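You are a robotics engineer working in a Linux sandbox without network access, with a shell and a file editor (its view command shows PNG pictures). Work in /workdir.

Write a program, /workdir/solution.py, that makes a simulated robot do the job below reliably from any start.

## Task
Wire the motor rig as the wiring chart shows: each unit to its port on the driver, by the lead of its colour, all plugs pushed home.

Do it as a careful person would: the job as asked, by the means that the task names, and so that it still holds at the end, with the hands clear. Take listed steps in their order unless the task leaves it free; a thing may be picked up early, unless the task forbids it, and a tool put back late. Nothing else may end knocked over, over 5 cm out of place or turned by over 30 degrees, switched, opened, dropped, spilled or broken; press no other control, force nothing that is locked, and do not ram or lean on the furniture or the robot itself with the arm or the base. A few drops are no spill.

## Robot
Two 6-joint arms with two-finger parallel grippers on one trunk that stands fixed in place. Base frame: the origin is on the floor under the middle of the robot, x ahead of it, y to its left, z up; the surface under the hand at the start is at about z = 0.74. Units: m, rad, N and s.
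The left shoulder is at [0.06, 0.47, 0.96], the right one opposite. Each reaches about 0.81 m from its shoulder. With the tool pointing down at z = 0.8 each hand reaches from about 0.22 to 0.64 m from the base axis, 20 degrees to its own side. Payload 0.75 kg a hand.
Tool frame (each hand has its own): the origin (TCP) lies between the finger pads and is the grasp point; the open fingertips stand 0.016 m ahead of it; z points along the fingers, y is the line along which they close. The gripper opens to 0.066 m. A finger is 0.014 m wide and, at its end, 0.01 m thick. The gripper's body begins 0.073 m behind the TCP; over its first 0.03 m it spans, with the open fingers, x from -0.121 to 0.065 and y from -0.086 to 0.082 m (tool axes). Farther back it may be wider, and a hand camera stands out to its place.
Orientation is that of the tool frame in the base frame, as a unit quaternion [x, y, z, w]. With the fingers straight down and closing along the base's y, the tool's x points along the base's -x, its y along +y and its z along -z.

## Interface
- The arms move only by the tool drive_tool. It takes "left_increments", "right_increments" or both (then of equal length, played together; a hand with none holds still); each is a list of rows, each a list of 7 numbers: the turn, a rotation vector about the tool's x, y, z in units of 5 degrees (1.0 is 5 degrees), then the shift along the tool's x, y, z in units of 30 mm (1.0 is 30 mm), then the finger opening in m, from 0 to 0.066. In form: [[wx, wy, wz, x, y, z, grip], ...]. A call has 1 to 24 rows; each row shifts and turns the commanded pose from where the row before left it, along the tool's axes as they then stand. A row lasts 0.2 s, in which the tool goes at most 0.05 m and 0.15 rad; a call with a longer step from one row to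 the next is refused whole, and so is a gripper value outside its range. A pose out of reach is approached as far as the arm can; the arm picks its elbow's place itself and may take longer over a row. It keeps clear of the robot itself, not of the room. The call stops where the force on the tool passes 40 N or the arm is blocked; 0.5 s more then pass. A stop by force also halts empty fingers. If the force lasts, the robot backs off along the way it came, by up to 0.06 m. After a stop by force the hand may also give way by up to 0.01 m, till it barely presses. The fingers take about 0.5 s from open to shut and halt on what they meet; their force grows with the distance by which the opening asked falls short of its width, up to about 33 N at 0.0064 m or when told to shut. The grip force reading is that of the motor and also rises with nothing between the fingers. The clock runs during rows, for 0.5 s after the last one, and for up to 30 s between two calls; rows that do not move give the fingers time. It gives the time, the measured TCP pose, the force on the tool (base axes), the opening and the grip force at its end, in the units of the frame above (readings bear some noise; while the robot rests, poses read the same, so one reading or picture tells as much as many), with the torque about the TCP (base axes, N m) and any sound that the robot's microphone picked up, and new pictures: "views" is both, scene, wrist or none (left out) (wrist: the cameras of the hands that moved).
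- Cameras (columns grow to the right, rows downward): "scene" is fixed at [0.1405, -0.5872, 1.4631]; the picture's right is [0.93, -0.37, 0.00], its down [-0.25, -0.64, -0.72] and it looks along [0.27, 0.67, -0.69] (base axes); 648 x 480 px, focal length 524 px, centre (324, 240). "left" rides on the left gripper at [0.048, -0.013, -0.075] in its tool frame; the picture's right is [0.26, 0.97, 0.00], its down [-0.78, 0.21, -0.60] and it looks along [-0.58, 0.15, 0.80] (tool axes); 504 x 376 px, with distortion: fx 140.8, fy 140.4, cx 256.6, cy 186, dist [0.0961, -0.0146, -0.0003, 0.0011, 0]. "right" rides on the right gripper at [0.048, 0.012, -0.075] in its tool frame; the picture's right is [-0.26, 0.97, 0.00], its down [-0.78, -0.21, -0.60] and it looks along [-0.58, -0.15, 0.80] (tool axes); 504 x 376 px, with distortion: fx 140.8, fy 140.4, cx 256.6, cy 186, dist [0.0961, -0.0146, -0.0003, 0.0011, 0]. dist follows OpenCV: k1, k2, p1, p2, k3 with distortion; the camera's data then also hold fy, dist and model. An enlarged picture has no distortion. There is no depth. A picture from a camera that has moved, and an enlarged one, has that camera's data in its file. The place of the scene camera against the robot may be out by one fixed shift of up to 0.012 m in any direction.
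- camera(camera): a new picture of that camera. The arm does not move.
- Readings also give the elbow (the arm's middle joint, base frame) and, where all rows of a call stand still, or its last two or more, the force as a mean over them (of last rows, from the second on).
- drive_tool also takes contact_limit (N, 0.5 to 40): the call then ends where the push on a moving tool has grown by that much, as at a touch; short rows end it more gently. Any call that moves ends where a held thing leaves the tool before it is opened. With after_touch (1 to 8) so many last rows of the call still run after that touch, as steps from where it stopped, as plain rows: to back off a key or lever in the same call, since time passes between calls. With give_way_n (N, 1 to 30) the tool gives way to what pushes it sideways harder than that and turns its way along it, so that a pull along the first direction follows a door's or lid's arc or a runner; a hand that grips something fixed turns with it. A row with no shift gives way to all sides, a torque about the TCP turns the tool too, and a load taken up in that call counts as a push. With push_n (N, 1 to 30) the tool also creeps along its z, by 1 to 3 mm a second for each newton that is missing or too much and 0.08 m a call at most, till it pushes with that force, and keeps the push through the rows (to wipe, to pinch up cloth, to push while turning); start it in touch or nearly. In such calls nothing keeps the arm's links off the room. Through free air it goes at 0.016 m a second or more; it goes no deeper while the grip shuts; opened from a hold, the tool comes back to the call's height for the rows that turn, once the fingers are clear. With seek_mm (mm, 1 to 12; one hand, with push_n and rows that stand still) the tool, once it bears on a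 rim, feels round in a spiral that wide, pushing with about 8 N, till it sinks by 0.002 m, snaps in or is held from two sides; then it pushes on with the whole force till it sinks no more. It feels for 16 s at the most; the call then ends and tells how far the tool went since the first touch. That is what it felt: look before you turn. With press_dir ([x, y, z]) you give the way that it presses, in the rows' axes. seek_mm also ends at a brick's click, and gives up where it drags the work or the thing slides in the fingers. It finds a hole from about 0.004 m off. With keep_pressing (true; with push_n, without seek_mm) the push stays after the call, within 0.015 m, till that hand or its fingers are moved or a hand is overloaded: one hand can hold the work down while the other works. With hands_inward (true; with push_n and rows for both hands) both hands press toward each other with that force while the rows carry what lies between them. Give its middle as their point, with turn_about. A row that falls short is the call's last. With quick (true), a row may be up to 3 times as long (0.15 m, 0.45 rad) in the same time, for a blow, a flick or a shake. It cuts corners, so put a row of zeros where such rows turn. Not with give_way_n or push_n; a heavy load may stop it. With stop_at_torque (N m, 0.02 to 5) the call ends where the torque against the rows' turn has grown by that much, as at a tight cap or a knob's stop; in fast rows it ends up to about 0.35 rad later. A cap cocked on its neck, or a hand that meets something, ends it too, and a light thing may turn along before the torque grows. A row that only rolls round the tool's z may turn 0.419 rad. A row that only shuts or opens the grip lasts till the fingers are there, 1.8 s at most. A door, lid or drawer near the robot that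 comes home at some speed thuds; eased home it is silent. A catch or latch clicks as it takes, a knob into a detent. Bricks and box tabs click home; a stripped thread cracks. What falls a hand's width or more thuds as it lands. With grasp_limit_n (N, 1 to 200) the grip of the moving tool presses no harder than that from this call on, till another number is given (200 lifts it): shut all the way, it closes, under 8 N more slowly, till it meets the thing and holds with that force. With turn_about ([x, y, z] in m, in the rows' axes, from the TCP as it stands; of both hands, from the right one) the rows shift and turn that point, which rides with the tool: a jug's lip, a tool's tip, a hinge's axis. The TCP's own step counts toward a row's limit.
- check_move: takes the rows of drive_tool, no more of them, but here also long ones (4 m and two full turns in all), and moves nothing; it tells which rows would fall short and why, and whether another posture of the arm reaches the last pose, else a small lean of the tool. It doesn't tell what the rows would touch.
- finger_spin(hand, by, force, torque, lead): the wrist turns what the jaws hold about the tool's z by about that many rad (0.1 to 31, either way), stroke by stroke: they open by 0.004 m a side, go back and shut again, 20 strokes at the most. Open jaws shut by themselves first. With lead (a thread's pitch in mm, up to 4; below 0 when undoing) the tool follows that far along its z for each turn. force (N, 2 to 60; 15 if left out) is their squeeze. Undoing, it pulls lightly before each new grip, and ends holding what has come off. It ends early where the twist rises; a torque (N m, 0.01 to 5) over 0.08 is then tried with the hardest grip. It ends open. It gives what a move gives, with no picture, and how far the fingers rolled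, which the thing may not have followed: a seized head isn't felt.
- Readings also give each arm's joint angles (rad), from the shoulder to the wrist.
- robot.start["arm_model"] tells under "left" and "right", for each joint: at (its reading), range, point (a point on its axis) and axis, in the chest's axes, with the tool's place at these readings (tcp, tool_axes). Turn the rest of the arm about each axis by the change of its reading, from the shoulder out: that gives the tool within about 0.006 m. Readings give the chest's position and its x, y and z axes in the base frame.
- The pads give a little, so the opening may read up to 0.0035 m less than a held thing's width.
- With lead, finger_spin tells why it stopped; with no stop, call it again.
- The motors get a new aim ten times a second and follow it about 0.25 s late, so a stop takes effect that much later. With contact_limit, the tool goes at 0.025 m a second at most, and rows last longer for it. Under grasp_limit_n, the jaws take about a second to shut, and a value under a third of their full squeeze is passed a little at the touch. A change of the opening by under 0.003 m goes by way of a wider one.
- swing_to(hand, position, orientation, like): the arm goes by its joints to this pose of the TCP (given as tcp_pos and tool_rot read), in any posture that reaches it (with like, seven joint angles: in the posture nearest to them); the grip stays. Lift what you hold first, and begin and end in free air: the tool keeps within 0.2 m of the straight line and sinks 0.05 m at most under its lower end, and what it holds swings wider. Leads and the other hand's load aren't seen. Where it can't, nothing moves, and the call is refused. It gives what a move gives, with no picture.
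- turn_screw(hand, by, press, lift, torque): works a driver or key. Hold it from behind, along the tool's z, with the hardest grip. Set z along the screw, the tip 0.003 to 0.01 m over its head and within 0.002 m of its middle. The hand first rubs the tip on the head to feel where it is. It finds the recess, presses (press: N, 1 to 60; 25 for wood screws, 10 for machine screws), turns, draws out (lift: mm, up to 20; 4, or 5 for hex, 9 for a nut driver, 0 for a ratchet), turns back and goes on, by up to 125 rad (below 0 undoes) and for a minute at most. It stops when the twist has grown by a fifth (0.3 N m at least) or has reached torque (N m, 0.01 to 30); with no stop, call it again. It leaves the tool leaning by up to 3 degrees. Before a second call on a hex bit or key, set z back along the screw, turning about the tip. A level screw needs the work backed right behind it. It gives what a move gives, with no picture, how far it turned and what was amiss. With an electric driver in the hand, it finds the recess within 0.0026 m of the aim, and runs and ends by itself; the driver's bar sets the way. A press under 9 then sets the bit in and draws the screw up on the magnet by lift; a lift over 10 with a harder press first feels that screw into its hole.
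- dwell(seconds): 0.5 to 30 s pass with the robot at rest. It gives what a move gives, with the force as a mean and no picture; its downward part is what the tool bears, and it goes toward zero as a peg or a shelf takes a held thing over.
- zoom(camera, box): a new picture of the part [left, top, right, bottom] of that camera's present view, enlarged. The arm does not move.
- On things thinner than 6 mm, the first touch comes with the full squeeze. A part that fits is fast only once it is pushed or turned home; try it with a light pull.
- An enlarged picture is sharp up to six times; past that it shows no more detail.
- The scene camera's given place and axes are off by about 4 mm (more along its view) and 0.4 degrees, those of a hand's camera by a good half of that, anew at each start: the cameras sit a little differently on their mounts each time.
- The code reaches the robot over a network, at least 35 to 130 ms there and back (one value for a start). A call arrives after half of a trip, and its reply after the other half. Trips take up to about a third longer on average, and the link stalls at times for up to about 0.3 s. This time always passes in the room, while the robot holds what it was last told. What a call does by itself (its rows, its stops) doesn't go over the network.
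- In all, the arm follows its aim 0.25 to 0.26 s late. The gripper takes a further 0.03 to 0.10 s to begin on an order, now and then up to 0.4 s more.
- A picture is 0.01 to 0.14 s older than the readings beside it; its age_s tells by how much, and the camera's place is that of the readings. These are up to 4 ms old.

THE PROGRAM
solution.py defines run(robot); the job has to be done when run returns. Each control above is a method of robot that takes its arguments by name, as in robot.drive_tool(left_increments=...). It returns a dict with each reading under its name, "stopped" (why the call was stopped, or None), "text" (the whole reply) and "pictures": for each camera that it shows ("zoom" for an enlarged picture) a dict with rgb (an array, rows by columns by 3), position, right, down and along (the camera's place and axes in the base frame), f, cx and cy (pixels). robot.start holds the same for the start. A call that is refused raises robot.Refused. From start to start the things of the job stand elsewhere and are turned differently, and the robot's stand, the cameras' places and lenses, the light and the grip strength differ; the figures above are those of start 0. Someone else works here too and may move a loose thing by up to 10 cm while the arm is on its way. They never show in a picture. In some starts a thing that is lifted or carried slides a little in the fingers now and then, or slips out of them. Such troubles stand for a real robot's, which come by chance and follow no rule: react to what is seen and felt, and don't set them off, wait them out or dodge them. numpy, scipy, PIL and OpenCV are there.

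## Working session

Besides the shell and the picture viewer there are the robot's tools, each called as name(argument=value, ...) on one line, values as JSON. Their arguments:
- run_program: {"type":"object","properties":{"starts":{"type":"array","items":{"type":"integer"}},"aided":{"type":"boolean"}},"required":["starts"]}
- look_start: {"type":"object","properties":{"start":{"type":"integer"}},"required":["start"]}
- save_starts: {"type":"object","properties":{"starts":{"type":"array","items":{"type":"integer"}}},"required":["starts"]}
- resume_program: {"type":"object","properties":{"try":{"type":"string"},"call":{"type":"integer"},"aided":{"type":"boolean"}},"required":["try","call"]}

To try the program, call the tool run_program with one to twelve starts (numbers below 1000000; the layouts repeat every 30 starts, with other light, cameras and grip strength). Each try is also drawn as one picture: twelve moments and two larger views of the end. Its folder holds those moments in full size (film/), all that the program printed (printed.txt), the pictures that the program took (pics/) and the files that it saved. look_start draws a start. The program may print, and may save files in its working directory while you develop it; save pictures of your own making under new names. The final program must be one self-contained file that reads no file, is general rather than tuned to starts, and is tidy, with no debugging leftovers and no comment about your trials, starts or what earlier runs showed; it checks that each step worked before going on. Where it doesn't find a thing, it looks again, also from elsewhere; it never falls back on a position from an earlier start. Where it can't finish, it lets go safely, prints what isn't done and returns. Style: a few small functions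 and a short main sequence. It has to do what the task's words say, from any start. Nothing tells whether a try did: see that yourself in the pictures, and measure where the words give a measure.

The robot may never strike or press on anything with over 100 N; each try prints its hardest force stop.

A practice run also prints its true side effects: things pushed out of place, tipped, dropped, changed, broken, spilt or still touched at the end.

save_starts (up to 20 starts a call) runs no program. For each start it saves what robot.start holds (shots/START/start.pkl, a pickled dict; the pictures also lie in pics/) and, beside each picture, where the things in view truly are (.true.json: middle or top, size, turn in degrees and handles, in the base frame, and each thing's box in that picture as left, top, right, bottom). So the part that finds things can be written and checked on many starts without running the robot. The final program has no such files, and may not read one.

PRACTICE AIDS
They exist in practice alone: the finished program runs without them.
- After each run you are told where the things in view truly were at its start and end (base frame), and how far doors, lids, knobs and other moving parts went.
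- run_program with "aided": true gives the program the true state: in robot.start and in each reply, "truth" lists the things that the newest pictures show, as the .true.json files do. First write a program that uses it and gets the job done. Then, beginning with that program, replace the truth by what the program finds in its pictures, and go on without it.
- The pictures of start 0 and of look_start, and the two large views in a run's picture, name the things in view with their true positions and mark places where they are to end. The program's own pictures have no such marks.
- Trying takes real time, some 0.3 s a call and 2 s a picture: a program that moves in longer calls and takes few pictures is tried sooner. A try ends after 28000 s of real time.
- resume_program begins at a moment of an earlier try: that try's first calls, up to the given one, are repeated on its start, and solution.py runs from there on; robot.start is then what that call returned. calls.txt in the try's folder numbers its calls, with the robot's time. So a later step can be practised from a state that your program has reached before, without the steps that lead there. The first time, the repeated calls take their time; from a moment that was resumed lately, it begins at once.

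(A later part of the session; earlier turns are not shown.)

```bash
cd /workdir && sed -n 1,420p main.py
```

```text
"""Wires the motor rig: each unit to its port on the driver, by the lead that the chart names.

All places are in the rig's frame: the origin is on the bench under the middle of the rig's face,
X runs into the face, Y to the left and Z up. Each hand finds the rig with its own camera and goes
on correcting the model of its arm by the sockets and labels that it sees.
"""
from collections import Counter, namedtuple
from contextlib import suppress
from functools import cached_property, lru_cache
from itertools import combinations, islice, permutations, product

import cv2
import numpy as np
from scipy.optimize import linear_sum_assignment
from scipy.spatial.transform import Rotation
from devlog import log, mm, dg, desc, DEV  #D

X, Y, Z = np.eye(3)
DEG = np.pi / 180
inv, norm = np.linalg.inv, np.linalg.norm

# The rig's build. For each socket: its y, then its label's y, width and height.
FACE = {
    "BATTERY": (0.31, 0.3093, 0.0496, 0.0082), "BASE": (0.24, 0.2394, 0.0420, 0.0110),
    "ELBOW": (0.17, 0.1702, 0.0494, 0.0100), "1": (0.10, 0.1000, 0.0040, 0.0130),
    "2": (0.06, 0.0602, 0.0090, 0.0130), "3": (0.02, 0.0203, 0.0090, 0.0130),
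    "4": (-0.02, -0.0204, 0.0096, 0.0130), "5": (-0.06, -0.0597, 0.0090, 0.0130),
    "6": (-0.10, -0.0998, 0.0090, 0.0130), "WRIST": (-0.17, -0.1703, 0.0496, 0.0106),
    "GRIP": (-0.24, -0.2402, 0.0420, 0.0116), "LAMP": (-0.31, -0.3107, 0.0420, 0.0102),
}
PLATE_Z, SOCKET_Z, LABEL_Z, TOP_Z = 0.012, 0.044, 0.0619, 0.072
DRIVER_WORD = np.array([0.029, 0.041, TOP_Z])
SOCKETS = {name: np.array([0, place[0], SOCKET_Z]) for name, place in FACE.items()}
PX = 0.0004  # a pixel's size where the rig's face is drawn flat
CHART_ROWS = [np.array([0.118, 0, 0.3054 - 0.0331 * row]) for row in range(6)]

# A plug's frame lies in the middle of its body, with x towards the pin. Profiles are (x, radius).
BODY = [(-0.014, 0.0054), (-0.0135, 0.00585), (0.0135, 0.00585), (0.014, 0.0054)]
RELIEF = [(-0.024, 0.0026), (-0.014, 0.0038)]
SHOULDER, PIN, PLUG_Z = 0.014, 0.010, 0.006
TIP = (SHOULDER + PIN) * X
SLACK = 0.27  # how far from one plug the other may be carried
LEG = 0.145  # a wired lead hangs in a V with legs of this length
# log(red / green) and log(blue / green) against the bench's wood: at the palest, at the deepest, and the leeway
TINTS = {"red": ((0.6, 0.2), (1.25, 0.0), 0.22), "orange": ((0.41, -0.24), (0.68, -1.5), 0.13),
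         "yellow": ((0.02, -0.68), (0.13, -2.2), 0.15), "green": ((-0.6, -0.14), (-1.15, -0.45), 0.25),
         "blue": ((-0.36, 0.7), (-0.8, 1.0), 0.22), "white": ((-0.11, 0.2), (-0.17, 0.31), 0.11)}

JOINTS = [0, 1, 3, 4, 5, 6]  # the readings that are real joints
STIFFNESS = np.array([200, 300, 300, 60, 150, 20])  # N m / rad
# how far a joint's aim must be ahead to move it backward and forward, rad
FRICTION = np.array([[-3, -25, -8, -3, -3, -3], [3, 13, 7, 3, 3, 3]]) * 1e-3
AJAR, WIDE = 0.021, 0.066  # the fingers' opening beside a plug, and at the most
HOVER = 0.062  # from how far back the hand looks at what it is going to grip
# the tool's X, Z and tilt in degrees for looks at the bench: all over, at its near edge, from above, and under the plugs
OUTLOOKS = (-0.18, 0.19, 20), (-0.2, 0.19, 2), (-0.09, 0.15, 8), (-0.17, 0.14, 32)


Plug = namedtuple("Plug", "colour sure pose")
# A hand grips a plug or its cord at a pose, to wire it to a socket, to pull it to an end pose, or else to lay it aside.
Way = namedtuple("Way", "cost hand plug grip_at grasp socket end", defaults=(None, None))


class Setback(Exception):
    """A step did not work; the main loop looks again and plans anew."""


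# ---------------------------------------------------------------- geometry

def pose(R=np.eye(3), p=(0, 0, 0)):
    T = np.eye(4)
    T[:3, :3], T[:3, 3] = R, p
    return T


def turn(v):
    return cv2.Rodrigues(np.asarray(v, float))[0]


def nudge(T, d):
    return pose(turn(d[3:]) @ T[:3, :3], T[:3, 3] + d[:3])


def shifted(T, d):
    return pose(T[:3, :3], T[:3, 3] + d)


def backed(T, distance):
    """The tool's pose drawn back along the fingers."""
    return shifted(T, -distance * T[:3, 2])


def offset(A, B):
    return np.r_[B[:3, 3] - A[:3, 3], Rotation.from_matrix(B[:3, :3] @ A[:3, :3].T).as_rotvec()]


def carry(T, P):
    return P @ T[:3, :3].T + T[:3, 3]


def unit(v):
    return v / norm(v, axis=-1, keepdims=True)


def heading(T):
    return np.arctan2(T[1, 0], T[0, 0])


def leaning(tilt, yaw=0.0):
    """The tool's orientation with the fingers tilted forward from straight down."""
    return turn(yaw * Z) @ turn((np.pi - tilt) * Y)


def grid(centre, right, down, nx, ny):
    return centre + np.arange(-nx, nx + 1)[:, None] * right + np.arange(-ny, ny + 1)[:, None, None] * down


def lattice(xs, ys, zs=(0,)):
    """All points with these coordinates, given in mm."""
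    return np.array(list(product(xs, ys, zs))) * 0.001


# ---------------------------------------------------------------- pictures

def camera_pose(pic):
    axes = np.c_[pic["right"], pic["down"], pic["along"]]
    return pose(Rotation.from_matrix(axes).as_matrix(), pic["position"])


def read(image, uv):
    """The image's values at these columns and rows; nought outside it."""
    rows = np.float32(np.clip(uv, -9, 9999)).reshape(len(uv), -1, 2)
    return cv2.remap(image, rows, None, cv2.INTER_LINEAR).reshape(uv.shape[:-1] + image.shape[2:])


class View:
    """An enlarged picture from a hand's camera, with the joint angles q and the camera's pose T."""

    def __init__(self, pic, hand, q):
        self.rgb, self.f, self.centre = pic["rgb"], pic["f"], np.array([pic["cx"], pic["cy"]]) - 0.5
        self.q, self.T, self.wood = q, hand.eye(q), hand.wood
        self.fingers = np.zeros(self.rgb.shape[:2], np.float32)
        for side in (1, -1):
            corners = np.r_[lattice((-8, 8), (0, 4), [17]), lattice((-19, 19), (0, 38), [-43])] + hand.opening / 2 * Y
            uv = self.project(carry(hand.tool(q), corners * [1, side, 1]))
            cv2.fillConvexPoly(self.fingers, cv2.convexHull(np.int32(uv)), 1)

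    @cached_property
    def colours(self):
        """How well each pixel bears each lead's colour, from 0 to 1."""
        light = np.float32((blur(self.rgb, 0.7) + 6) / self.wood)
        tint, maps = np.log(light[..., ::2] / light[..., 1:2]), {}
        for colour, (pale, deep, leeway) in TINTS.items():
            way = np.subtract(deep, pale)
            depth = np.clip((tint - pale) @ way / (way @ way), 0, 1)
            miss = norm(tint - pale - depth[..., None] * way, axis=-1) / (leeway * (1 + 0.5 * depth))
            maps[colour] = np.float32(np.clip(2.5 - 2 * miss, 0, 1))
        maps["white"] *= np.clip(5 * light[..., 1] - 2.5, 0, 1) * (1 - grown(maps["blue"], 2))  # blue on wood blurs to white
        return maps

    def project(self, P):
        Q = (P - self.T[:3, 3]) @ self.T[:3, :3]
        return Q[..., :2] / np.maximum(Q[..., 2:], 1e-4) * self.f + self.centre

    def sample(self, P, image):
        return read(image, self.project(P))

    def sees(self, P, margin=4):
        uv = self.project(P)
        return np.all((uv > margin) & (uv < np.array(self.rgb.shape[1::-1]) - margin), axis=-1)


def blur(image, sigma):
    return cv2.GaussianBlur(np.float32(image), (0, 0), sigma)


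def grown(image, n):
    return cv2.dilate(image, np.ones((2 * n + 1, 2 * n + 1)))


def others(maps, colour):
    return np.max([image for c, image in maps.items() if c != colour], axis=0)


@lru_cache(None)
def lettering(text, w, h, pad):
    """A word drawn w by h pixels large, in the middle of a margin."""
    im = np.zeros((200, 160 * len(text)), np.uint8)
    cv2.putText(im, text, (20, 160), cv2.FONT_HERSHEY_SIMPLEX, 5, 255, 22)
    x, y, a, b = cv2.boundingRect(im)
    nx, ny = (2 * round(s / 2 + pad) + 1 for s in (w, h))
    sx, sy = 4 * w / a, 4 * h / b
    M = np.array([[sx, 0, 2 * nx - 0.5 - sx * (x + a / 2 - 0.5)], [0, sy, 2 * ny - 0.5 - sy * (y + b / 2 - 0.5)]])
    return np.float32(cv2.resize(cv2.warpAffine(im, M, (4 * nx, 4 * ny)), (nx, ny), interpolation=cv2.INTER_AREA))


def likeness(patch, mark, floor):
    """Normalised correlation that gives little for a patch flatter than floor."""
    mark, patch = np.float32(mark - mark.mean()), patch - patch.mean()
    mean, square = (cv2.matchTemplate(a, np.ones_like(mark), cv2.TM_CCORR) / mark.size for a in (patch, patch ** 2))
    spread = np.sqrt(np.maximum(square - mean ** 2, 0) + floor ** 2)
    return cv2.matchTemplate(patch, mark, cv2.TM_CCORR) / (mark.size * mark.std() * spread)


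def summit(a, b, c):
    """Where the parabola through three neighbours peaks, from the middle one."""
    return np.clip(0.5 * (a - c) / np.minimum(a - 2 * b + c, -1e-9), -1, 1)


def peak(score):
    """The highest score and its column and row, from the map's middle."""
    j, i = np.unravel_index(np.argmax(score), score.shape)
    di, dj = (summit(*line[k - 1:k + 2]) if 0 < k < len(line) - 1 else 0 for line, k in ((score[j], i), (score[:, i], j)))
    return score[j, i], i + di - score.shape[1] // 2, j + dj - score.shape[0] // 2


# ---------------------------------------------------------------- seeing the rig

def face_marks():
    """What is to be seen on the rig's face: kind, place and looks."""
    r = np.hypot(*np.mgrid[-15:16, -15:16]) * PX
    ring = np.exp(-((r - 0.0037) / 0.0004) ** 2)
    edge = np.repeat(np.sign(np.arange(-6.0, 7))[:, None], 31, 1)
    for name, (y, label_y, w, h) in FACE.items():
        yield "socket", SOCKETS[name], ring if name.isdigit() else ring - 0.45 * (r < 0.0034)
        if name != "1":  # a bare stroke is no sure mark
            yield "label", np.array([0, label_y, LABEL_Z]), lettering(name, w / PX, h / PX, 5)
        for dy in (-0.011, 0.011):
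            yield "edge", np.array([0, y + dy, PLATE_Z]), edge


def mark_scores(view, n):
    """For each mark in view, how well it fits within n pixels of where it is expected."""
    red, _, blue = cv2.split(np.float32(view.rgb) + 8)
    for kind, P, mark in face_marks():
        h, w = np.array(mark.shape) // 2
        if not view.sees(grid(P, w * PX * Y, h * PX * Z, 1, 1)).all():
            continue
        grain = 0.001 / norm(view.project(P + 0.001 * np.array([Y, Z])) - view.project(P), axis=1).min()
        if grain > (0.0011 if kind == "socket" else 0.0025):
            continue
        area = grid(P, -PX * Y, -PX * Z, w + n, h + n)
        mark = blur(mark, np.hypot(0.8, 0.6 * grain / PX))
        score = likeness(blur(view.sample(area, red), 0.8), mark, 1.5 if kind == "socket" else 3)
        if kind == "edge":  # the plate's upper edge, not its lower one, leads from grey to brown
            score *= likeness(blur(view.sample(area, np.log(red / blue)), 0.8), mark, 0.03) > 0.5
        yield kind, P, grain, score


def match_marks(view, reach):
    """The marks that agree on one shift: (kind, place, ray in the camera's axes, weights for y and z)."""
    n = int(reach / PX)
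    maps, found = list(mark_scores(view, n)), []
    votes = np.zeros((2 * n + 1, 2 * n + 1))
    for kind, _, _, score in maps:
        votes += np.maximum(cv2.dilate(score, np.ones((7, 7))) - 0.5, 0) * (0.3 if kind == "edge" else 1)
    _, i0, j0 = peak(blur(votes, 2))
    down, across = np.mgrid[-n:n + 1, -n:n + 1]
    for kind, P, grain, score in maps:
        least, doubt = {"socket": (0.65, 0.25), "label": (0.75, 0.5), "edge": (0.85, 1.0)}[kind]
        score = score - 15 * np.maximum(np.hypot(down - j0, (across - i0) * (kind != "edge")) * PX - 0.002, 0)
        best, i, j = peak(score[:, n:n + 1] if kind == "edge" else score)
        if best > least and max(abs(i), abs(j)) < n - 0.5:
            ray = (P - i * PX * Y - j * PX * Z - view.T[:3, 3]) @ view.T[:3, :3]
            found.append((kind, P, ray, np.array([kind != "edge", 1]) / (doubt * (grain + PX))))
    return found


def find_driver(view):
    """Searches for the word on the driver's top. Gives the rig's pose that it implies."""
    grey, word = np.float32(view.rgb[..., 1]), blur(lettering("DRIVER", 111, 21, 6), 1.5)
    eye, best = view.T[:3, 3], (0, np.eye(4))
    for yaw, scale in product(np.arange(-14, 15, 2) * DEG, np.arange(0.8, 1.25, 0.04)):
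        R, middle = turn(yaw * Z), eye + scale * (DRIVER_WORD - eye)
        P = grid(middle, -0.001 * R[:, 1], -0.001 * R[:, 0], 250, 120)
        score, i, j = peak(likeness(blur(view.sample(P, grey), 1), word, 8))
        if score > best[0]:
            best = score, pose(R, middle - R @ (DRIVER_WORD + [0.001 * j, 0.001 * i, 0]))
    return best[1]


def read_column(view, words, y, width, height):
    """The order of these words down a column of the chart, or None if it is not plain. Sizes are in mm."""
    grey, scores = np.float32(view.rgb).mean(2), np.zeros((6, 6))
    for row, middle in enumerate(CHART_ROWS):
        patch = blur(view.sample(grid(middle + 0.001 * y * Y, -0.001 * Y, -0.001 * Z, width // 2, height // 2 + 14), grey), 1)
        for k, word in enumerate(words):
            marks = (lettering(word.upper(), stretch * height * len(word), height, 2) for stretch in np.arange(0.6, 1.2, 0.03))
            scores[row, k] = max(np.abs(likeness(patch, blur(mark, 1), 3)).max() for mark in marks)
    rows, order = linear_sum_assignment(scores, maximize=True)
    log("  chart", [words[k] for k in order], scores[rows, order].round(2), np.sort(scores)[:, -2].round(2))  #D
    plain = (scores[rows, order] > 0.65) & (scores.argmax(1) == order)
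    return [words[k] for k in order] if plain.sum() >= 5 else None


# ---------------------------------------------------------------- seeing plugs

def bench_colour(view):
    """The wood's red, green and blue in a view of the bench."""
    P = grid(np.array([-0.13, view.T[1, 3], 0]), 0.004 * X, 0.004 * Y, 30, 60)
    pixels = view.sample(P, blur(view.rgb, 1) + 6)[view.sees(P)]
    pixels = pixels[pixels[:, 1] > 0.5 * np.percentile(pixels[:, 1], 80)]
    return np.median(pixels / pixels[:, 1:2], 0) * np.median(pixels[:, 1])


def colour_channels(view, colour):
    """Images in which this colour outshines bench, fingers and rig. White takes two: it is brighter
    than the fingers and bluer than the bench."""
    light = blur((view.rgb + 6.0) / view.wood, np.clip(view.f / 500, 0.7, 1.3))
    if colour == "white":
        return [np.log(light[..., 2]), 2.5 * np.log(light[..., 2] / light[..., 0])]
    mix = np.exp(np.insert(np.average(TINTS[colour][:2], 0, (2, 1)), 1, 0))
    return [light @ np.float32(mix - mix.mean())]


def fall(images, inner, outer):
    """How much the images darken from the inner to the outer pixels."""
    inner, outer = (np.clip(uv, 0, np.array(images[0].shape[::-1]) - 1) for uv in (inner, outer))
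    return norm([np.maximum(read(image, inner) - read(image, outer), 0) for image in images], axis=0)


def outline(view, T, profile, count):
    """Points of a turned shape that lie on its outline in the picture, their normals, and the outline."""
    a = np.arange(48) * np.pi / 24
    P = np.vstack([np.c_[np.full(48, x), r * np.cos(a), r * np.sin(a)] for x, r in profile])
    uv = np.float32(view.project(carry(T, P)))
    hull = cv2.convexHull(uv, returnPoints=False).ravel()
    loop = np.r_[hull, hull[0]]
    edges = np.diff(uv[loop], axis=0)
    ends = np.r_[0, np.cumsum(norm(edges, axis=1))]
    at = (np.arange(count) + 0.5) * ends[-1] / count
    k = np.searchsorted(ends, at) - 1
    part = ((at - ends[k]) / (ends[k + 1] - ends[k]))[:, None]
    return P[loop[k]] * (1 - part) + P[loop[k + 1]] * part, unit(edges[k][:, ::-1] * [1, -1]), uv[hull]


def coloured_outline(view, T, grain):
    """The outline of a plug's coloured part: its body, less the black relief where that is in front."""
    P, N, body = outline(view, T, BODY, 70)
    if (view.T[:3, 3] - T[:3, 3]) @ T[:3, 0] > -SHOULDER:
        return P, N
    P2, N2, relief = outline(view, T, RELIEF, 36)

    def depth_in(hull, points):
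        return np.array([cv2.pointPolygonTest(hull, uv, True) for uv in view.project(carry(T, points)).tolist()]) * grain

    keep, keep2 = depth_in(relief, P) < -0.0006, depth_in(body, P2) > 0.0008
    return np.r_[P[keep], P2[keep2]], np.r_[N[keep], -N2[keep2]]


def falling_edges(images, uv, normals, reach):
    """Where the images fall most steeply along each normal, and how plain that edge is."""
    pace = max(0.5, reach / 16)
    steps = np.arange(-int(reach / pace) - 3, int(reach / pace) + 4) * pace
    places = uv[:, None] + steps[:, None] * normals[:, None]
    slope = fall(images, places[:, :-2], places[:, 2:])
    k = np.argmax((slope * (1 - 0.6 * (steps[1:-1] / steps[-1]) ** 2))[:, 1:-1], axis=1) + 1
    a, b, c = (slope[np.arange(len(k)), k + d] for d in (-1, 0, 1))
    shift = steps[k + 1] + pace * summit(a, b, c)
    return uv + shift[:, None] * normals, np.clip(b / (0.4 * np.percentile(b, 70) + 1e-9), 0, 1) ** 2


def search_plug(view, images, T, shifts, swings, grain):
    """Yields poses among these shifts and swings (along and about the plug's axes), plainest outline first."""
    P, N = coloured_outline(view, T, grain)
    turns = Rotation.from_rotvec(swings).as_matrix()
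    P = carry(T, (P @ turns.swapaxes(1, 2) + shifts[:, None, None]).reshape(-1, len(P), 3))
    uv, width = view.project(P), max(0.0008 / grain, 1.2) * N
    edges = fall(images, uv - width, uv + width)
    score = (edges / (edges + 0.3 * np.percentile(edges, 95) + 1e-9)).mean(1)
    while True:
        k = score.argmax()
        yield T @ pose(turns[k % len(turns)], shifts[k // len(turns)])
        score[norm(uv[:, ::4] - uv[k, ::4], axis=2).max(1) * grain < 0.0015] = 0


def pull_plug(view, images, T, prior, hidden, grain):
    """Pulls a plug's outline onto the picture's edges. Gives the pose and the share of the outline that fits."""
    def moved(T, d):
        return T @ pose(turn([0, d[3], d[4]]), d[:3])

    def misses(T):
        return np.r_[((view.project(carry(T, P)) - uv) * N).sum(1) * grain / sigma, prior(T)]

    sigma = 0.00015 + 0.5 * grain
    for reach in (0.0015, 0.001, 0.0006):
        P, N = coloured_outline(view, T, grain)
        uv, plain = falling_edges(images, view.project(carry(T, P)), N, reach / grain)
        weight = ~hidden(T, P) if hidden else np.ones(len(P))
        plain *= view.sees(carry(T, P), 2) * weight
        for k in (2, 4, 6):
            miss = misses(T)
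            J = np.array([misses(moved(T, 1e-6 * e)) - miss for e in np.eye(5)]).T / 1e-6
            trust = np.ones(len(miss))
            trust[:len(P)] = plain / (1 + (miss[:len(P)] / max(1, reach / k / sigma)) ** 2)
            H = J.T @ (J * trust[:, None]) + np.diag([2e5, 2e5, 2e5, 30, 30])
            T = moved(T, -np.linalg.solve(H, J.T @ (trust * miss)))
    return T, np.sum((np.abs(misses(T)[:len(P)]) < 1.5) * (plain > 0.15)) / (weight.sum() + 1)


def fit_plug(view, T, colour, prior, shifts, swings, hidden=None):
    """The pose near T at which a plug fits the picture best, and the share of its outline that fits."""
    images, grain = colour_channels(view, colour), norm(T[:3, 3] - view.T[:3, 3]) / view.f
    best = T, 0.0
    for start in islice(search_plug(view, images, T, shifts, swings, grain), 4 if hidden else 1):
        best = max(best, pull_plug(view, images, start, prior, hidden, grain), key=lambda fit: fit[1])
        if best[1] > 0.9:
            break
    return best


def lying(T):
    """How far a plug's pose is from lying on the bench, on its whole length or on one end."""
    return [(T[2, 3] - PLUG_Z - SHOULDER * abs(T[2, 0])) / 0.0004, np.arcsinh(T[2, 0] / 0.02)]


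def plug_scores(view, C, turns, own, covered, dark):
    """How much each place in C, at each turn, looks like a plug: a coloured body, a black relief, a cord."""
    axes = turns[:, :, 0]
    sides = unit(np.cross(axes, (C - view.T[:3, 3])[:, None]))
```

```bash
cd /workdir && sed -n 420,960p main.py
```

```text
    sides = unit(np.cross(axes, (C - view.T[:3, 3])[:, None]))

    def at(image, xs, ys):
        x, y, _ = lattice(xs, ys).T[..., None]
        return view.sample(C[:, None, None] + x * axes[:, None] + y * sides[:, :, None], image)

    body, hidden = (at(image, (-9, -4, 1, 6, 11), (-4.2, -1.5, 1.5, 4.2)).mean(2) for image in (own, covered))
    around = 0.7 * at(own, (-10, -3, 3, 10), (-9, 9)).mean(2) + 0.3 * at(own, [21], (-3, 0, 3)).mean(2)
    relief = at(dark, (-17, -20, -23), (-1, 1)).max(2) * (1 - at(own, [-21], (-1, 1)).mean(2) / 2)
    cord = at(own + 0.6 * covered, [-31], (-3, -1.5, 0, 1.5, 3)).max(2)
    return np.clip(body / 0.6, 0, 1) * body / (1.01 - hidden) * (1 - around) * (0.4 + 0.4 * relief + 0.2 * cord)


def spot_plugs(view, colour, wired):
    """The plugs of one colour that lie on the bench in this view, the surest first."""
    def hidden(T, P):
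        return view.sample(carry(T, P), grown(covered, 1)) > 0.5

    known = view.fingers.copy()
    for name in wired:
        cv2.fillConvexPoly(known, np.int32(outline(view, pose(p=seat(name)), BODY + RELIEF, 1)[2]), 1)
    own = view.colours[colour] * (1 - grown(known - view.fingers, 2))
    covered = grown(np.maximum(known, others(view.colours, colour)), 1) * (1 - own)
    P = grid(np.array([-0.176, view.T[1, 3], PLUG_Z]), 0.002 * Y, 0.002 * X, 150, 85)
    near = (norm(P - view.T[:3, 3], axis=-1) < 3 * view.T[2, 3]) & (np.abs(P[..., 1]) < 0.42)
    solid, plain = (cv2.blur(view.sample(P, image), (5, 5)) for image in (own + 0.75 * covered, own))
    C = P[near & (solid > 0.55) & (plain > 0.25)][:4000]
    if not len(C):
        return []
    bright = np.float32(view.rgb.max(2))
    shade = bright / min(np.average(bright, weights=own), view.wood[0])
    dark = np.maximum(np.clip(2.6 - 4 * shade, 0, 1) * (1 - known), 0.4 * covered) * (1 - own)
    turns = np.array([turn(a * Z) for a in np.arange(0, 360, 10) * DEG])
    score, found = plug_scores(view, C, turns, own, covered, dark), []
    for _ in range(4):
        k, a = np.unravel_index(score.argmax(), score.shape)
        if score[k, a] < 0.35:
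            break
        T, share = fit_plug(view, pose(turns[a], C[k]), colour, lying, lattice(range(-6, 7), range(-3, 4)),
                            lattice([0], (0, 350), range(-240, 241, 80)), hidden)
        both = np.array([T[:3, :3], T[:3, :3] * [-1, -1, 1]])
        looks = plug_scores(view, T[None, :3, 3], both, own, covered, dark)[0]
        log("    spot", colour, desc(T), round(share, 2), looks.round(2))  #D
        if view.sees(carry(T, lattice((-26, 26), [0]))).all():
            found.append(Plug(colour, share * looks.max(), pose(both[looks.argmax()], T[:3, 3])))
            DEV.spots.append((colour, found[-1].pose, share, looks.max()))  #D
        apart = np.abs((C - C[k]) @ turns[a])
        score[(apart[:, 0] < 0.02) & (apart[:, 1] < 0.008)] = 0
    return sorted((plug for plug in found if plug.sure > 0.28), key=lambda plug: -plug.sure)


class Bench:
    """Where the leads' colours and the loose plugs were last seen."""
    places = grid(np.array([-0.15, 0, 0.004]), 0.002 * Y, 0.002 * X, 220, 80)
    beside = lattice(range(-8, 13, 2), (-16, -14, -12, -10, -8, 8, 10, 12, 14, 16))  # where the fingers go
    over = lattice(range(-26, 25, 2), range(-6, 7, 2))

    def __init__(self):
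        self.own = {colour: np.zeros(self.places.shape[:2], np.float32) for colour in TINTS}
        self.foreign, self.loose = dict(self.own), {colour: [] for colour in TINTS}

    def at(self, image, P):
        return read(image, (P - self.places[0, 0])[..., 1::-1] / 0.002)

    def note(self, view, missing, wired):
        """Takes in what a view shows. Of each colour, so many plugs are missing from their sockets."""
        def may_be_there(plug):
            plain = self.at(np.float32(shown), carry(plug.pose, 1.3 * self.over)).min() == 1
            body = carry(plug.pose, lattice(range(-12, 13, 2), (-2, 0, 2)))
            coloured = self.at(self.own[plug.colour], body).mean() > 0.3
            return coloured and not (plain and norm(plug.pose[:3, 3] - view.T[:3, 3]) < 0.18)

        rays = unit(self.places - view.T[:3, 3])
        shown = view.sees(self.places) & (view.sample(self.places, view.fingers) == 0) & (rays[..., 2] < -0.45)
        for colour, known in self.loose.items():
            self.own[colour][shown] = view.sample(self.places, view.colours[colour])[shown]
            seen, plugs = spot_plugs(view, colour, wired) if missing[colour] else [], []
            for plug in seen:  #D
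                DEV.mark(view, plug.pose)  #D
            kept = [plug._replace(sure=0.97 * plug.sure) for plug in known if may_be_there(plug)]
            for plug in sorted(seen + kept, key=lambda plug: -plug.sure - 0.3 * any(plug is other for other in seen)):
                if all(norm(plug.pose[:3, 3] - other.pose[:3, 3]) > 0.013 for other in plugs):
                    plugs.append(plug)
            self.loose[colour] = plugs[:missing[colour]]
        self.foreign = {colour: others(self.own, colour) for colour in TINTS}

    def crowding(self, T, colour, reach=0.03, own=True):
        """A cost for the cords that lie over a plug or a piece of cord at T, or where the fingers would go."""
        over, beside = carry(T, self.over[np.abs(self.over[:, 0]) < reach]), carry(T, self.beside)
        length = self.at(self.foreign[colour], over).sum() + self.at(self.foreign[colour], beside).sum() / 2
        if own:
            length += self.at(self.own[colour], beside) @ (np.abs(self.beside[:, 1]) > 0.011) / 2
        return 2 * np.sqrt(1 + length) - 2

    def strikes(self, T, plug):
        """Whether the fingers at T would come down on any loose plug but this one."""
        bodies = (carry(inv(T) @ other.pose, lattice(range(-18, 19, 6), [0], [2]))
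                  for plugs in self.loose.values() for other in plugs if other is not plug)
        return any(clearance(P, AJAR).min() < 0.005 for P in bodies)

    def trace(self, plug):
        """Follows a plug's cord. Yields its plain parts: the length from the plug, and a pose facing that way."""
        own = blur(self.own[plug.colour], 0.6)
        image = np.maximum(own, 0.45 * grown(self.foreign[plug.colour], 1))
        paths, angles, scores = carry(plug.pose, -0.024 * X)[None, None], np.array([heading(plug.pose)]), np.zeros(1)
        for _ in range(30):
            parent, bend = np.repeat(np.arange(len(paths)), 9), np.resize([-6, -4, -2, -1, 0, 1, 2, 4, 6], 9 * len(paths))
            angles = angles[parent] + 0.12 * bend
            ends = paths[parent, -1] - 0.005 * np.c_[np.cos(angles), np.sin(angles), 0 * angles]
            scores = scores[parent] + self.at(image, ends) - 0.04 * np.abs(bend) ** 1.5
            best = np.argsort(-scores)[:400]
            paths, angles, scores = np.concatenate([paths[parent], ends[:, None]], 1)[best], angles[best], scores[best]
        path = paths[0] * [1, 1, 0] + PLUG_Z * Z
        DEV.cords.append(paths[0])  #D
        for k in range(4, len(path) - 2, 2):
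            if self.at(own, path[k - 1:k + 2]).mean() > 0.5 and self.at(image, path[:k]).mean() > 0.45:
                dx, dy, _ = path[k - 2] - path[k + 2]
                yield 0.024 + 0.005 * k, pose(turn(np.arctan2(dy, dx) * Z), path[k])

    def pieces(self, plug):
        """Yields, as trace does, any straight pieces of a plug's cord that are far enough out to lie on the bench."""
        C = self.places[(self.own[plug.colour] > 0.6) & (self.places[..., 0] < -0.07)] + 0.002 * Z
        turns = np.array([turn(a * Z) for a in np.arange(0, 180, 12) * DEG])
        while len(C):
            P = C[:, None, None] + lattice(range(-10, 11, 2), [0]) @ turns.swapaxes(1, 2)
            score = self.at(blur(self.own[plug.colour], 0.8), P).mean(2)
            k, a = np.unravel_index(score.argmax(), score.shape)
            if score[k, a] < 0.5:
                break
            way = plug.pose[:3, 3] - C[k]
            yield norm(way), pose(turns[a] @ turn(np.pi * (turns[a, :, 0] @ way < 0) * Z), C[k])
            C = C[norm(C - C[k], axis=1) > 0.015]


# ---------------------------------------------------------------- the arms

class Arm:
    """An arm's model, with the joint offsets, camera mount and place of the rig that its pictures show."""

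    def __init__(self, start, name):
        self.name, self.side = name, 1 if name == "left" else -1
        model, chest = start["arm_model"][name], np.array(start["chest position"])
        self.at, self.limits, points, axes = (np.array(model[k])[JOINTS] for k in ("at", "range", "point", "axis"))
        self.points, self.axes = points + chest, unit(axes)
        self.zero = pose(Rotation.from_matrix(np.transpose(model["tool_axes"])).as_matrix(), model["tcp"] + chest)
        self.lens = start["pictures"][name]
        self.take(start)
        self.mount = inv(self.read) @ camera_pose(self.lens)
        # six joint offsets, six errors of the camera's mount, the rig's place and yaw in the base frame
        self.fix = np.r_[np.zeros(12), 0.5, -0.04, 0.74, 0]
        self.doubt = np.diag(np.r_[np.array([0.6, 0.6, 0.8, 2.5, 2.5, 2.5]) * DEG,
                                   [0.002] * 3, [0.3 * DEG] * 3, 0.2, 0.2, 0.003, 1 * DEG] ** 2)
        self.seen_at = self.q

    def take(self, reply):
        readings = ("tool_rot", "tcp_pos", "joint angles", "opening", "ft_force")
        rot, pos, angles, self.opening, self.force = (reply[f"{self.name}_{k}"] for k in readings)
        self.read = pose(Rotation.from_quat(rot).as_matrix(), pos)
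        self.q = self.solve(self.read, np.array(angles)[JOINTS])[0]
        self.moment, self.time = reply[f"{self.name}_moment"], reply["time_s"]  #D

    def chain(self, q):
        """The tool's pose in the base frame at these joint angles, and the Jacobian."""
        T, points, axes = np.eye(4), [], []
        for point, axis, angle in zip(self.points, self.axes, q - self.at):
            points.append(carry(T, point))
            axes.append(T[:3, :3] @ axis)
            R = turn(axis * angle)
            T = T @ pose(R, point - R @ point)
        T = T @ self.zero
        return T, np.vstack([np.cross(axes, T[:3, 3] - points).T, np.transpose(axes)])

    def solve(self, T, q):
        """The joint angles near q that put the tool at T (base frame), and whether they do."""
        for _ in range(25):
            now, J = self.chain(q)
            miss = offset(now, T)
            if norm(miss) < 1e-6:
                return q, True
            step = J.T @ np.linalg.solve(J @ J.T + 1e-6 * np.eye(6), miss)
            q = q + step / max(1, np.abs(step).max() / 0.4)
        return q, False

    def rig(self, fix=None):
        fix = self.fix if fix is None else fix
        return pose(turn(fix[15] * Z), fix[12:15])

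    def tool(self, q=None, fix=None):
        """Where the tool truly is, in the rig's frame."""
        q, fix = self.q if q is None else q, self.fix if fix is None else fix
        return inv(self.rig(fix)) @ self.chain(q + fix[:6])[0]

    def eye(self, q=None, fix=None):
        return self.tool(q, fix) @ nudge(self.mount, (self.fix if fix is None else fix)[6:12])

    def joints_for(self, T, q):
        return self.solve(self.rig() @ T, q + self.fix[:6])[0] - self.fix[:6]

    def wrist(self, T):
        """The way from the shoulder to the wrist with the tool at T, in the base frame."""
        return backed(self.rig() @ T, norm(self.zero[:3, 3] - self.points[4]))[:3, 3] - self.points[1]

    def strain(self, T):
        """A cost for working with the arm nearly straight."""
        return max(norm(self.wrist(T)) - 0.54, 0) / 0.04

    def posture(self, T):
        """Joint angles for T with the elbow up and the wrist bent down, clear of all limits; else None."""
        way, T = self.wrist(T), self.rig() @ T
        if not 0.2 < norm(way) < 0.588:
            return None
        bearing = np.arctan2(way[1], way[0])
        roll = (bearing - np.arctan2(T[0, 1], -T[1, 1]) + 2 * np.pi) % (2 * np.pi) - np.pi
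        q, solved = self.solve(T, np.array([bearing, 0.5, 1.5, 0, 0.9, roll]))
        q = q - self.fix[:6]
        q[5] = (q[5] + np.pi) % (2 * np.pi) - np.pi
        inside = np.all((q > self.limits[:, 0] + 0.06) & (q < self.limits[:, 1] - 0.06))
        return q if solved and inside and abs(q[3]) < 1.3 and q[4] > 0.2 else None

    def register(self, view, reaches=None, least=2):
        """Corrects the model by the marks in a view (a Kalman step). Tells whether enough of them fitted."""
        def misses(step):
            T = self.eye(view.q, self.fix + root @ step)
            D = rays @ T[:3, :3].T
            return (T[:3, 3] - D * T[0, 3] / D[:, :1] - P)[:, 1:] * weights

        drift = 0.1 + min(np.abs(view.q - self.seen_at).max() / 0.5, 1)
        root = np.linalg.cholesky(self.doubt + np.diag(np.r_[[0.06] * 3, [0.25] * 3, [0] * 10] ** 2 * DEG ** 2 * drift))
        if reaches is None:
            P = np.array([0, view.T[1, 3], SOCKET_Z])
            spread = norm([carry(self.eye(view.q, self.fix + d) @ inv(view.T), P) - P for d in root.T])
            widest = np.clip(3 * spread, 0.005, 0.018)
            reaches = [widest] + [r for r in (0.006, 0.0025) if r < 0.7 * widest]
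        step, good = np.zeros(16), 0
        for reach in reaches:
            marks, good = match_marks(view, reach), 0
            if sum(m[0] != "edge" for m in marks) < least:
                break
            kinds, P, rays, weights = map(np.array, zip(*marks))
            for k in range(8):
                miss = misses(step).ravel()
                J = np.array([misses(step + 1e-4 * e).ravel() - miss for e in np.eye(16)]).T / 1e-4
                trust = 1 / (1 + (miss / (max(1.5, reach / 0.002) * max(1, 4 - k))) ** 2)
                H = J.T @ (J * trust[:, None]) + np.eye(16)
                step = step - np.linalg.solve(H, J.T @ (trust * miss) + step)
            view.T = self.eye(view.q, self.fix + root @ step)
            good = np.sum((kinds != "edge") & (np.abs(misses(step)).max(1) < 3))
        before = self.tool(view.q)  #D
        if good >= least:
            self.fix, self.doubt, self.seen_at = self.fix + root @ step, root @ inv(H) @ root.T, view.q
        view.T = self.eye(view.q)
        e = offset(before, self.tool(view.q))  #D
        log("    register", good, [sum(m[0] == k for m in marks) for k in ("socket", "label", "edge")], mm(reaches[0]), "moved", mm(e[:3]), dg(e[3:]), "chi", round(norm(step), 1))  #D
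        return good >= least


class Hand(Arm):
    """Moves an arm and takes its pictures."""

    def __init__(self, robot, name):
        super().__init__(robot.start, name)
        self.robot, self.aim, self.grip = robot, self.read, WIDE
        self.friction, self.wood = FRICTION.copy(), np.ones(3)
        self.held = None  # the pose, in the tool's frame, of the plug in the fingers
        self.heard_pop = False  # the sound of a plug that comes out of its socket

    def send(self, aims, rest, **options):
        """Plays a path of commanded poses (base frame), then some rows at rest."""
        rows = []
        for aim in aims:
            way, start = offset(self.aim, aim), self.aim
            n = int(max(norm(way[:3]) / 0.048, norm(way[3:]) / 0.145)) + 1
            for k in range(1, n + 1):
                aim = nudge(start, way * k / n)
                step, self.aim = offset(np.eye(4), inv(self.aim) @ aim), aim
                rows.append([*(step[3:] / (5 * DEG)), *(step[:3] / 0.03), self.grip])
        rows = np.array(rows + [[0] * 6 + [self.grip]] * rest, float).tolist()
        for k in range(0, len(rows), 24):
            try:
                reply = self.robot.drive_tool(**{f"{self.name}_increments": rows[k:k + 24]}, **options)
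            except self.robot.Refused as refusal:
                self.aim = self.read
                raise Setback(f"a move was refused: {refusal}")
            self.take(reply)
            self.heard_pop |= "heard: pop" in reply["text"]
            if reply["stopped"]:
                log("STOPPED", reply["stopped"], self.force)  #D
                self.aim = self.read
                raise Setback(f"the {self.name} arm was stopped")
            if "out of reach" in reply["text"]:
                log("SHORT", [v for k, v in reply.items() if "out of reach" in k])  #D
                self.aim = self.at_ease()
                return

    def lead(self):
        return self.solve(self.aim, self.q)[0] - self.q

    def at_ease(self):
        """The aim that holds the arm where it is."""
        return self.chain(self.q + self.friction.mean(0))[0]

    def move(self, T, pace=0.035, rest=1, touching=False, push=0, **options):
        """Takes the tool straight to T. The aim leads each joint by its friction, and by what it takes
        to push that many newtons along X."""
        start, goal = self.q, self.posture(T)
        if goal is None:
            goal = self.joints_for(T, start)
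            if norm(offset(self.tool(goal), T)) > 1e-4 or np.abs(goal - start).max() > 1:
                raise Setback(f"out of the {self.name} arm's reach")
        here = self.tool()[:3, 3]
        n = int(max(norm(T[:3, 3] - here) / pace, np.abs(goal - start).max() / 0.11)) + 1
        q, lead, aims = start, self.lead(), []
        for part in np.arange(1, n + 1) / n:
            between = start + part * (goal - start)
            q_next = self.joints_for(pose(self.tool(between)[:3, :3], here + part * (T[:3, 3] - here)), between)
            q_next = q_next if np.abs(q_next - between).max() < 0.5 else between
            speed, q = (q_next - q) * n, q_next
            middle, band = self.friction.mean(0), 0.35 * np.diff(self.friction, axis=0)[0]
            lead = np.where(speed > 0.001, self.friction[1],
                            np.where(speed < -0.001, self.friction[0], np.clip(lead, middle - band, middle + band)))
            strain = self.chain(q)[1][:3].T @ self.rig()[:3, 0] * push / STIFFNESS
            aims.append(self.chain(q + lead + strain)[0])
        self.send(aims, rest, **options)
        if rest and not touching:
            self.learn(speed)
        e = offset(self.tool(), T)  #D
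        log("    move", self.name[0], mm(T[:3, 3] - here), "to", mm(T[:3, 3]), "left", mm(e[:3]), dg(e[3:]), "F", self.force)  #D
        DEV.move(self, start, q, speed, touching, push, rest, n)  #D

    def learn(self, speed):
        """The true aim strays from the reckoned one. After a free move, the joints' lag shows how far."""
        lead, way = self.lead(), np.array([speed < -0.003, speed > 0.003])
        due = np.where(way.any(0), (way * self.friction).sum(0), np.clip(lead, *self.friction))
        excess = np.clip(lead - due, -0.015, 0.015)
        self.aim = self.chain(self.q + lead - 0.55 * excess)[0]
        self.friction = np.clip(self.friction + 0.08 * way * excess, *np.sort([0.5 * FRICTION, 1.6 * FRICTION], axis=0))

    def relax(self):
        """Takes the pressure off whatever the tool bears on."""
        self.send([self.at_ease()], 1)

    def go(self, T, within=0.01):
        """Moves to T and comes to rest there."""
        for _ in range(4):
            self.move(T, rest=2)
            if norm(offset(self.tool(), T)[:3]) < within:
                return
        raise Setback(f"the {self.name} hand did not get there")

    def fingers(self, opening, squeeze=200):
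        self.grip = opening
        self.send([], 2, grasp_limit_n=squeeze)

    def look(self, points):
        """An enlarged picture of the part of the room that holds these points."""
        Q = carry(inv(self.eye()), np.reshape(points, (-1, 3)))
        xy = np.clip(Q[:, :2] / np.maximum(Q[:, 2:], 1e-3), -1.7, 1.7)
        r2, (k1, k2) = np.minimum((xy ** 2).sum(1, keepdims=True), 3), self.lens["dist"][:2]
        uv = xy * (1 + k1 * r2 + k2 * r2 ** 2) * self.lens["f"] + [self.lens["cx"], self.lens["cy"]]
        size = np.array(self.lens["rgb"].shape[1::-1])
        box = np.r_[np.clip(uv.min(0), 0, size - 40), np.clip(uv.max(0), 40, size)]
        pic = self.robot.zoom(camera=self.name, box=box.tolist())["pictures"]["zoom"]
        q = self.solve(camera_pose(pic) @ inv(self.mount), self.q)[0]
        view = View(pic, self, q)
        DEV.view(self, view)  #D
        return view

    def reaches(self, T):
        """Whether the hand gets down to T and away again, without coming near the robot's trunk."""
        return (self.rig() @ backed(T, 0.11))[0, 3] > 0.25 and all(self.posture(P) is not None for P in (T, backed(T, 0.085)))

    def hovers_over(self, T):
        gap = offset(self.tool(), backed(T, HOVER))
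        return norm(gap[:3]) < 0.025 and norm(gap[3:]) < 0.45

    def middle(self):
        """The y of the robot's middle."""
        return inv(self.rig())[1, 3]

    def rise(self, height=0.12):
        T = self.tool()
        if T[2, 3] < height - 0.02:
            self.move(shifted(T, [min(0, -0.04 - T[0, 3]) / 2, 0, height - T[2, 3]]), rest=0)

    def park(self):
        T = pose(leaning(0), [-0.16, self.middle() + 0.34 * self.side, 0.27])
        if norm(offset(self.tool(), T)) > 0.06:
            self.rise()
            self.go(T, 0.03)


# ---------------------------------------------------------------- planning

def gripper_points():
    """Points on the fingers, the rail and both cameras, in the tool's frame."""
    fingers = [lattice((-7 - 17 * k, 0, 7 + 17 * k), [s * y for s in (-1, 1) for y in (11, 18 + 20 * k)], [16 - 70 * k])
               for k in np.linspace(0, 1, 7)]
    return np.vstack(fingers + [lattice((-26, 0, 26), (-86, -65, -45, 45, 65, 86), [-73]), lattice((-38, 38), (-30, 30), [-73]),
                                lattice((40, 65), (-27, 27), (-60, -85)), lattice((-121, -100, -80), (-25, 0, 25), (-90, -135))])


GRIPPER = gripper_points()


def clearance(P, opening):
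    """How far points in the tool's frame lie outside the wedge that the fingers span."""
    x, y, z = np.moveaxis(P, -1, 0)
    k = (0.016 - z) / 0.07
    return np.max([np.abs(x) - 0.007 - 0.017 * k, np.abs(y) - opening / 2 - 0.01 - 0.017 * k, z - 0.016], axis=0)


def risk(T, wired, opening=AJAR):
    """What speaks against the tool standing at T: infinite where it would strike the rig or a plug in it."""
    x, y, z = carry(T, GRIPPER).T
    top = np.where(x < 0.008, TOP_Z + 0.005, np.where(np.abs(y) < 0.14, 0.088, 0.114))
    if np.any((np.abs(y) < 0.36) & (x > -0.003) & (z < top) | (x > 0.108)):
        return np.inf
    cost = 8 * np.any((y > 0.41) & (z < 0.1))  # the bench to the left of the rig is in other use
    for name in wired:
        gaps = clearance(carry(inv(T), SOCKETS[name] - np.arange(0.004, 0.06, 0.008)[:, None] * X), opening)
        cost += np.inf if min(gaps[:4].min() - 0.009, gaps[4] - 0.005) < 0 else 2 * (gaps[4:].min() < 0.004)
    return cost


def grasp_pose(plug, tilt, yaw):
    """The tool's pose with the fingers' ends either side of a plug, down on the bench."""
    R = leaning(tilt, yaw)
    return pose(R, plug[:3, 3] - R[:, 2] * (0.016 - (PLUG_Z - 0.0005) / np.cos(tilt)))


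def holding(grip, place, roll=0.0):
    """The tool's pose that holds a plug (at grip in the tool's frame) level, with its middle at place."""
    axis = grip[:3, 0]
    R = leaning(np.arctan(axis[2] / -axis[0]), np.pi * (axis[0] > 0))
    R = turn(roll * X) @ turn(np.cross(R @ axis, X)) @ R
    return pose(R, place - R @ grip[:3, 3])


def seat(name):
    """The place of a plug that is home in this socket."""
    return SOCKETS[name] - SHOULDER * X


def roll_for(hand, grip, name):
    """The least roll about the plug with which the hand reaches a socket, or None."""
    if grip[0, 0] < 0 and 13 * DEG < np.arcsin(grip[2, 0]) < 42 * DEG:
        for roll in -hand.side * np.array([0, 6, 12, 18]) * DEG:
            ends = (holding(grip, seat(name) + d, roll) for d in ([0.003, 0, 0], [-0.015, 0, 0.05], [-0.035, 0, 0]))
            if all(hand.posture(T) is not None for T in ends):
                return roll


def opening_for(T, plug):
    return AJAR + 0.024 * abs(T[:3, 1] @ plug[:3, 0])


def grasps(hand, plug, wired, tilts, twists):
    """The ways in which a hand can take a plug off the bench: (cost, tool pose, the plug's pose once gripped).
    Twisted fingers turn the plug as they shut; at a twist of 180 degrees they hold it back to front."""
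    for tilt, twist in product(tilts, twists):
        T = grasp_pose(plug, tilt * DEG, heading(plug) + twist * DEG)
        askew = (twist + 90) % 180 - 90
        cost = risk(T, wired, opening_for(T, plug)) + abs(tilt - 25) / 20 + abs(askew) / 15 + (twist != askew)
        if cost < np.inf and hand.reaches(T):
            yield cost + hand.strain(T), T, gripped(T, plug)


def gripped(T, plug):
    """The pose, in the tool's frame, that a plug takes when the fingers shut on it."""
    place, axis = (inv(T) @ plug)[:3, 3] * [1, 0, 1], unit(T[:3, :3].T @ plug[:3, 0] * [1, 0, 1])
    return pose(np.c_[axis, Y, np.cross(axis, Y)], place)


def inside_loop(span, P):
    """How deep any of these points lies in the loop of a lead that is wired across this span of y."""
    half, across = (span[1] - span[0]) / 2, np.abs(P[..., 1] - sum(span) / 2)
    sag = np.sqrt(max(LEG ** 2 - half ** 2, 0))
    ahead = P[..., 0] + 0.06 + sag
    return np.min([ahead, half + 0.005 - across, ((ahead + 0.015) * half - across * sag) / LEG], axis=0).max()


def hooking(spans, plug, name, margin=0.015):
    """A cost for lifting a plug out of loops to take it to a socket. Its cord, coming up from under a loop,
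    hooks that lead, and pulls it the tauter the farther beside the loop the socket is."""
    cost, y, P = 0, SOCKETS[name][1], carry(plug, lattice((0, -25, -50), [0]))
    for a, b in spans:
        depth = inside_loop((a, b), P)
        cost += np.interp(depth, [-margin, 0.02 - margin, 0.1], [0, 1, 2]) * np.clip(100 * max(a - y, y - b), 0.4, 10)
    return cost


def grip_in_socket(hand, name):
    """A grip and a roll with which the hand reaches a plug in this socket, or None."""
    for tilt in (25, 19, 15):
        grip = gripped(grasp_pose(np.eye(4), tilt * DEG, 0), np.eye(4))
        roll = roll_for(hand, grip, name)
        if roll is not None:
            return grip, roll


# ---------------------------------------------------------------- handling plugs

def in_hand(hand, colour):
    """Measures where the plug sits in the fingers, starting from where it was. No other lead may lie across it."""
    def prior(T):
        held = inv(tool) @ T
        return [(held[1, 3] - hand.held[1, 3]) / 0.002, held[1, 0] / 0.06]

    def hidden(T, P):
        held, P = inv(tool) @ T, carry(inv(tool) @ T, P)
        rays = P + np.arange(0, 0.025, 0.004)[:, None, None] * unit(carry(inv(tool), view.T[:3, 3]) - P) - held[1, 3] * Y
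        return np.any((clearance(rays, hand.opening) < 0) & (np.abs(rays[..., 1]) > hand.opening / 2), axis=0)

    if not 0.009 < hand.opening < 0.0122:
        raise Setback(f"the fingers do not hold the {colour} plug alone")
    view = hand.look(carry(hand.tool() @ hand.held, lattice((-32, 34), (-22, 22))))
    tool = hand.tool(view.q)
    T, share = fit_plug(view, tool @ hand.held, colour, prior, 1.5 * lattice(range(-6, 7), (-1, 0, 1), range(-3, 4)),
                        lattice([0], range(-400, 401, 100), (-120, 0, 120)), hidden)
    g = inv(tool) @ T  #D
    log("  in hand", hand.opening, mm(g[:3, 3]), dg(np.arcsin(g[1:3, 0])), round(share, 2))  #D
    DEV.mark(view, T)  #D
    if share < 0.65:
        raise Setback(f"the {colour} plug is not seen in the fingers")
    if view.sample(carry(T, lattice(range(-24, 9, 2), (-3, 0, 3), [3])), others(view.colours, colour)).mean() > 0.07:
        raise Setback(f"another lead lies over the {colour} plug")
    hand.held = inv(tool) @ T


def take(hand, T, squeeze=200):
    """Moves the open hand along its fingers to T and shuts it there, without bearing on the bench."""
    def short():
        return hand.tool()[2, 3] - T[2, 3]

    hand.move(backed(T, 0.026), 0.015)
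    hand.move(backed(T, 0.012), 0.008)
    if hand.force[2] < 8:
        hand.move(T, 0.006, touching=True)
    if 0.0012 < short() < 0.006 and hand.force[2] < 10:
        hand.move(shifted(T, -0.002 * Z), 0.006, touching=True)
    if short() > 0.006:
```

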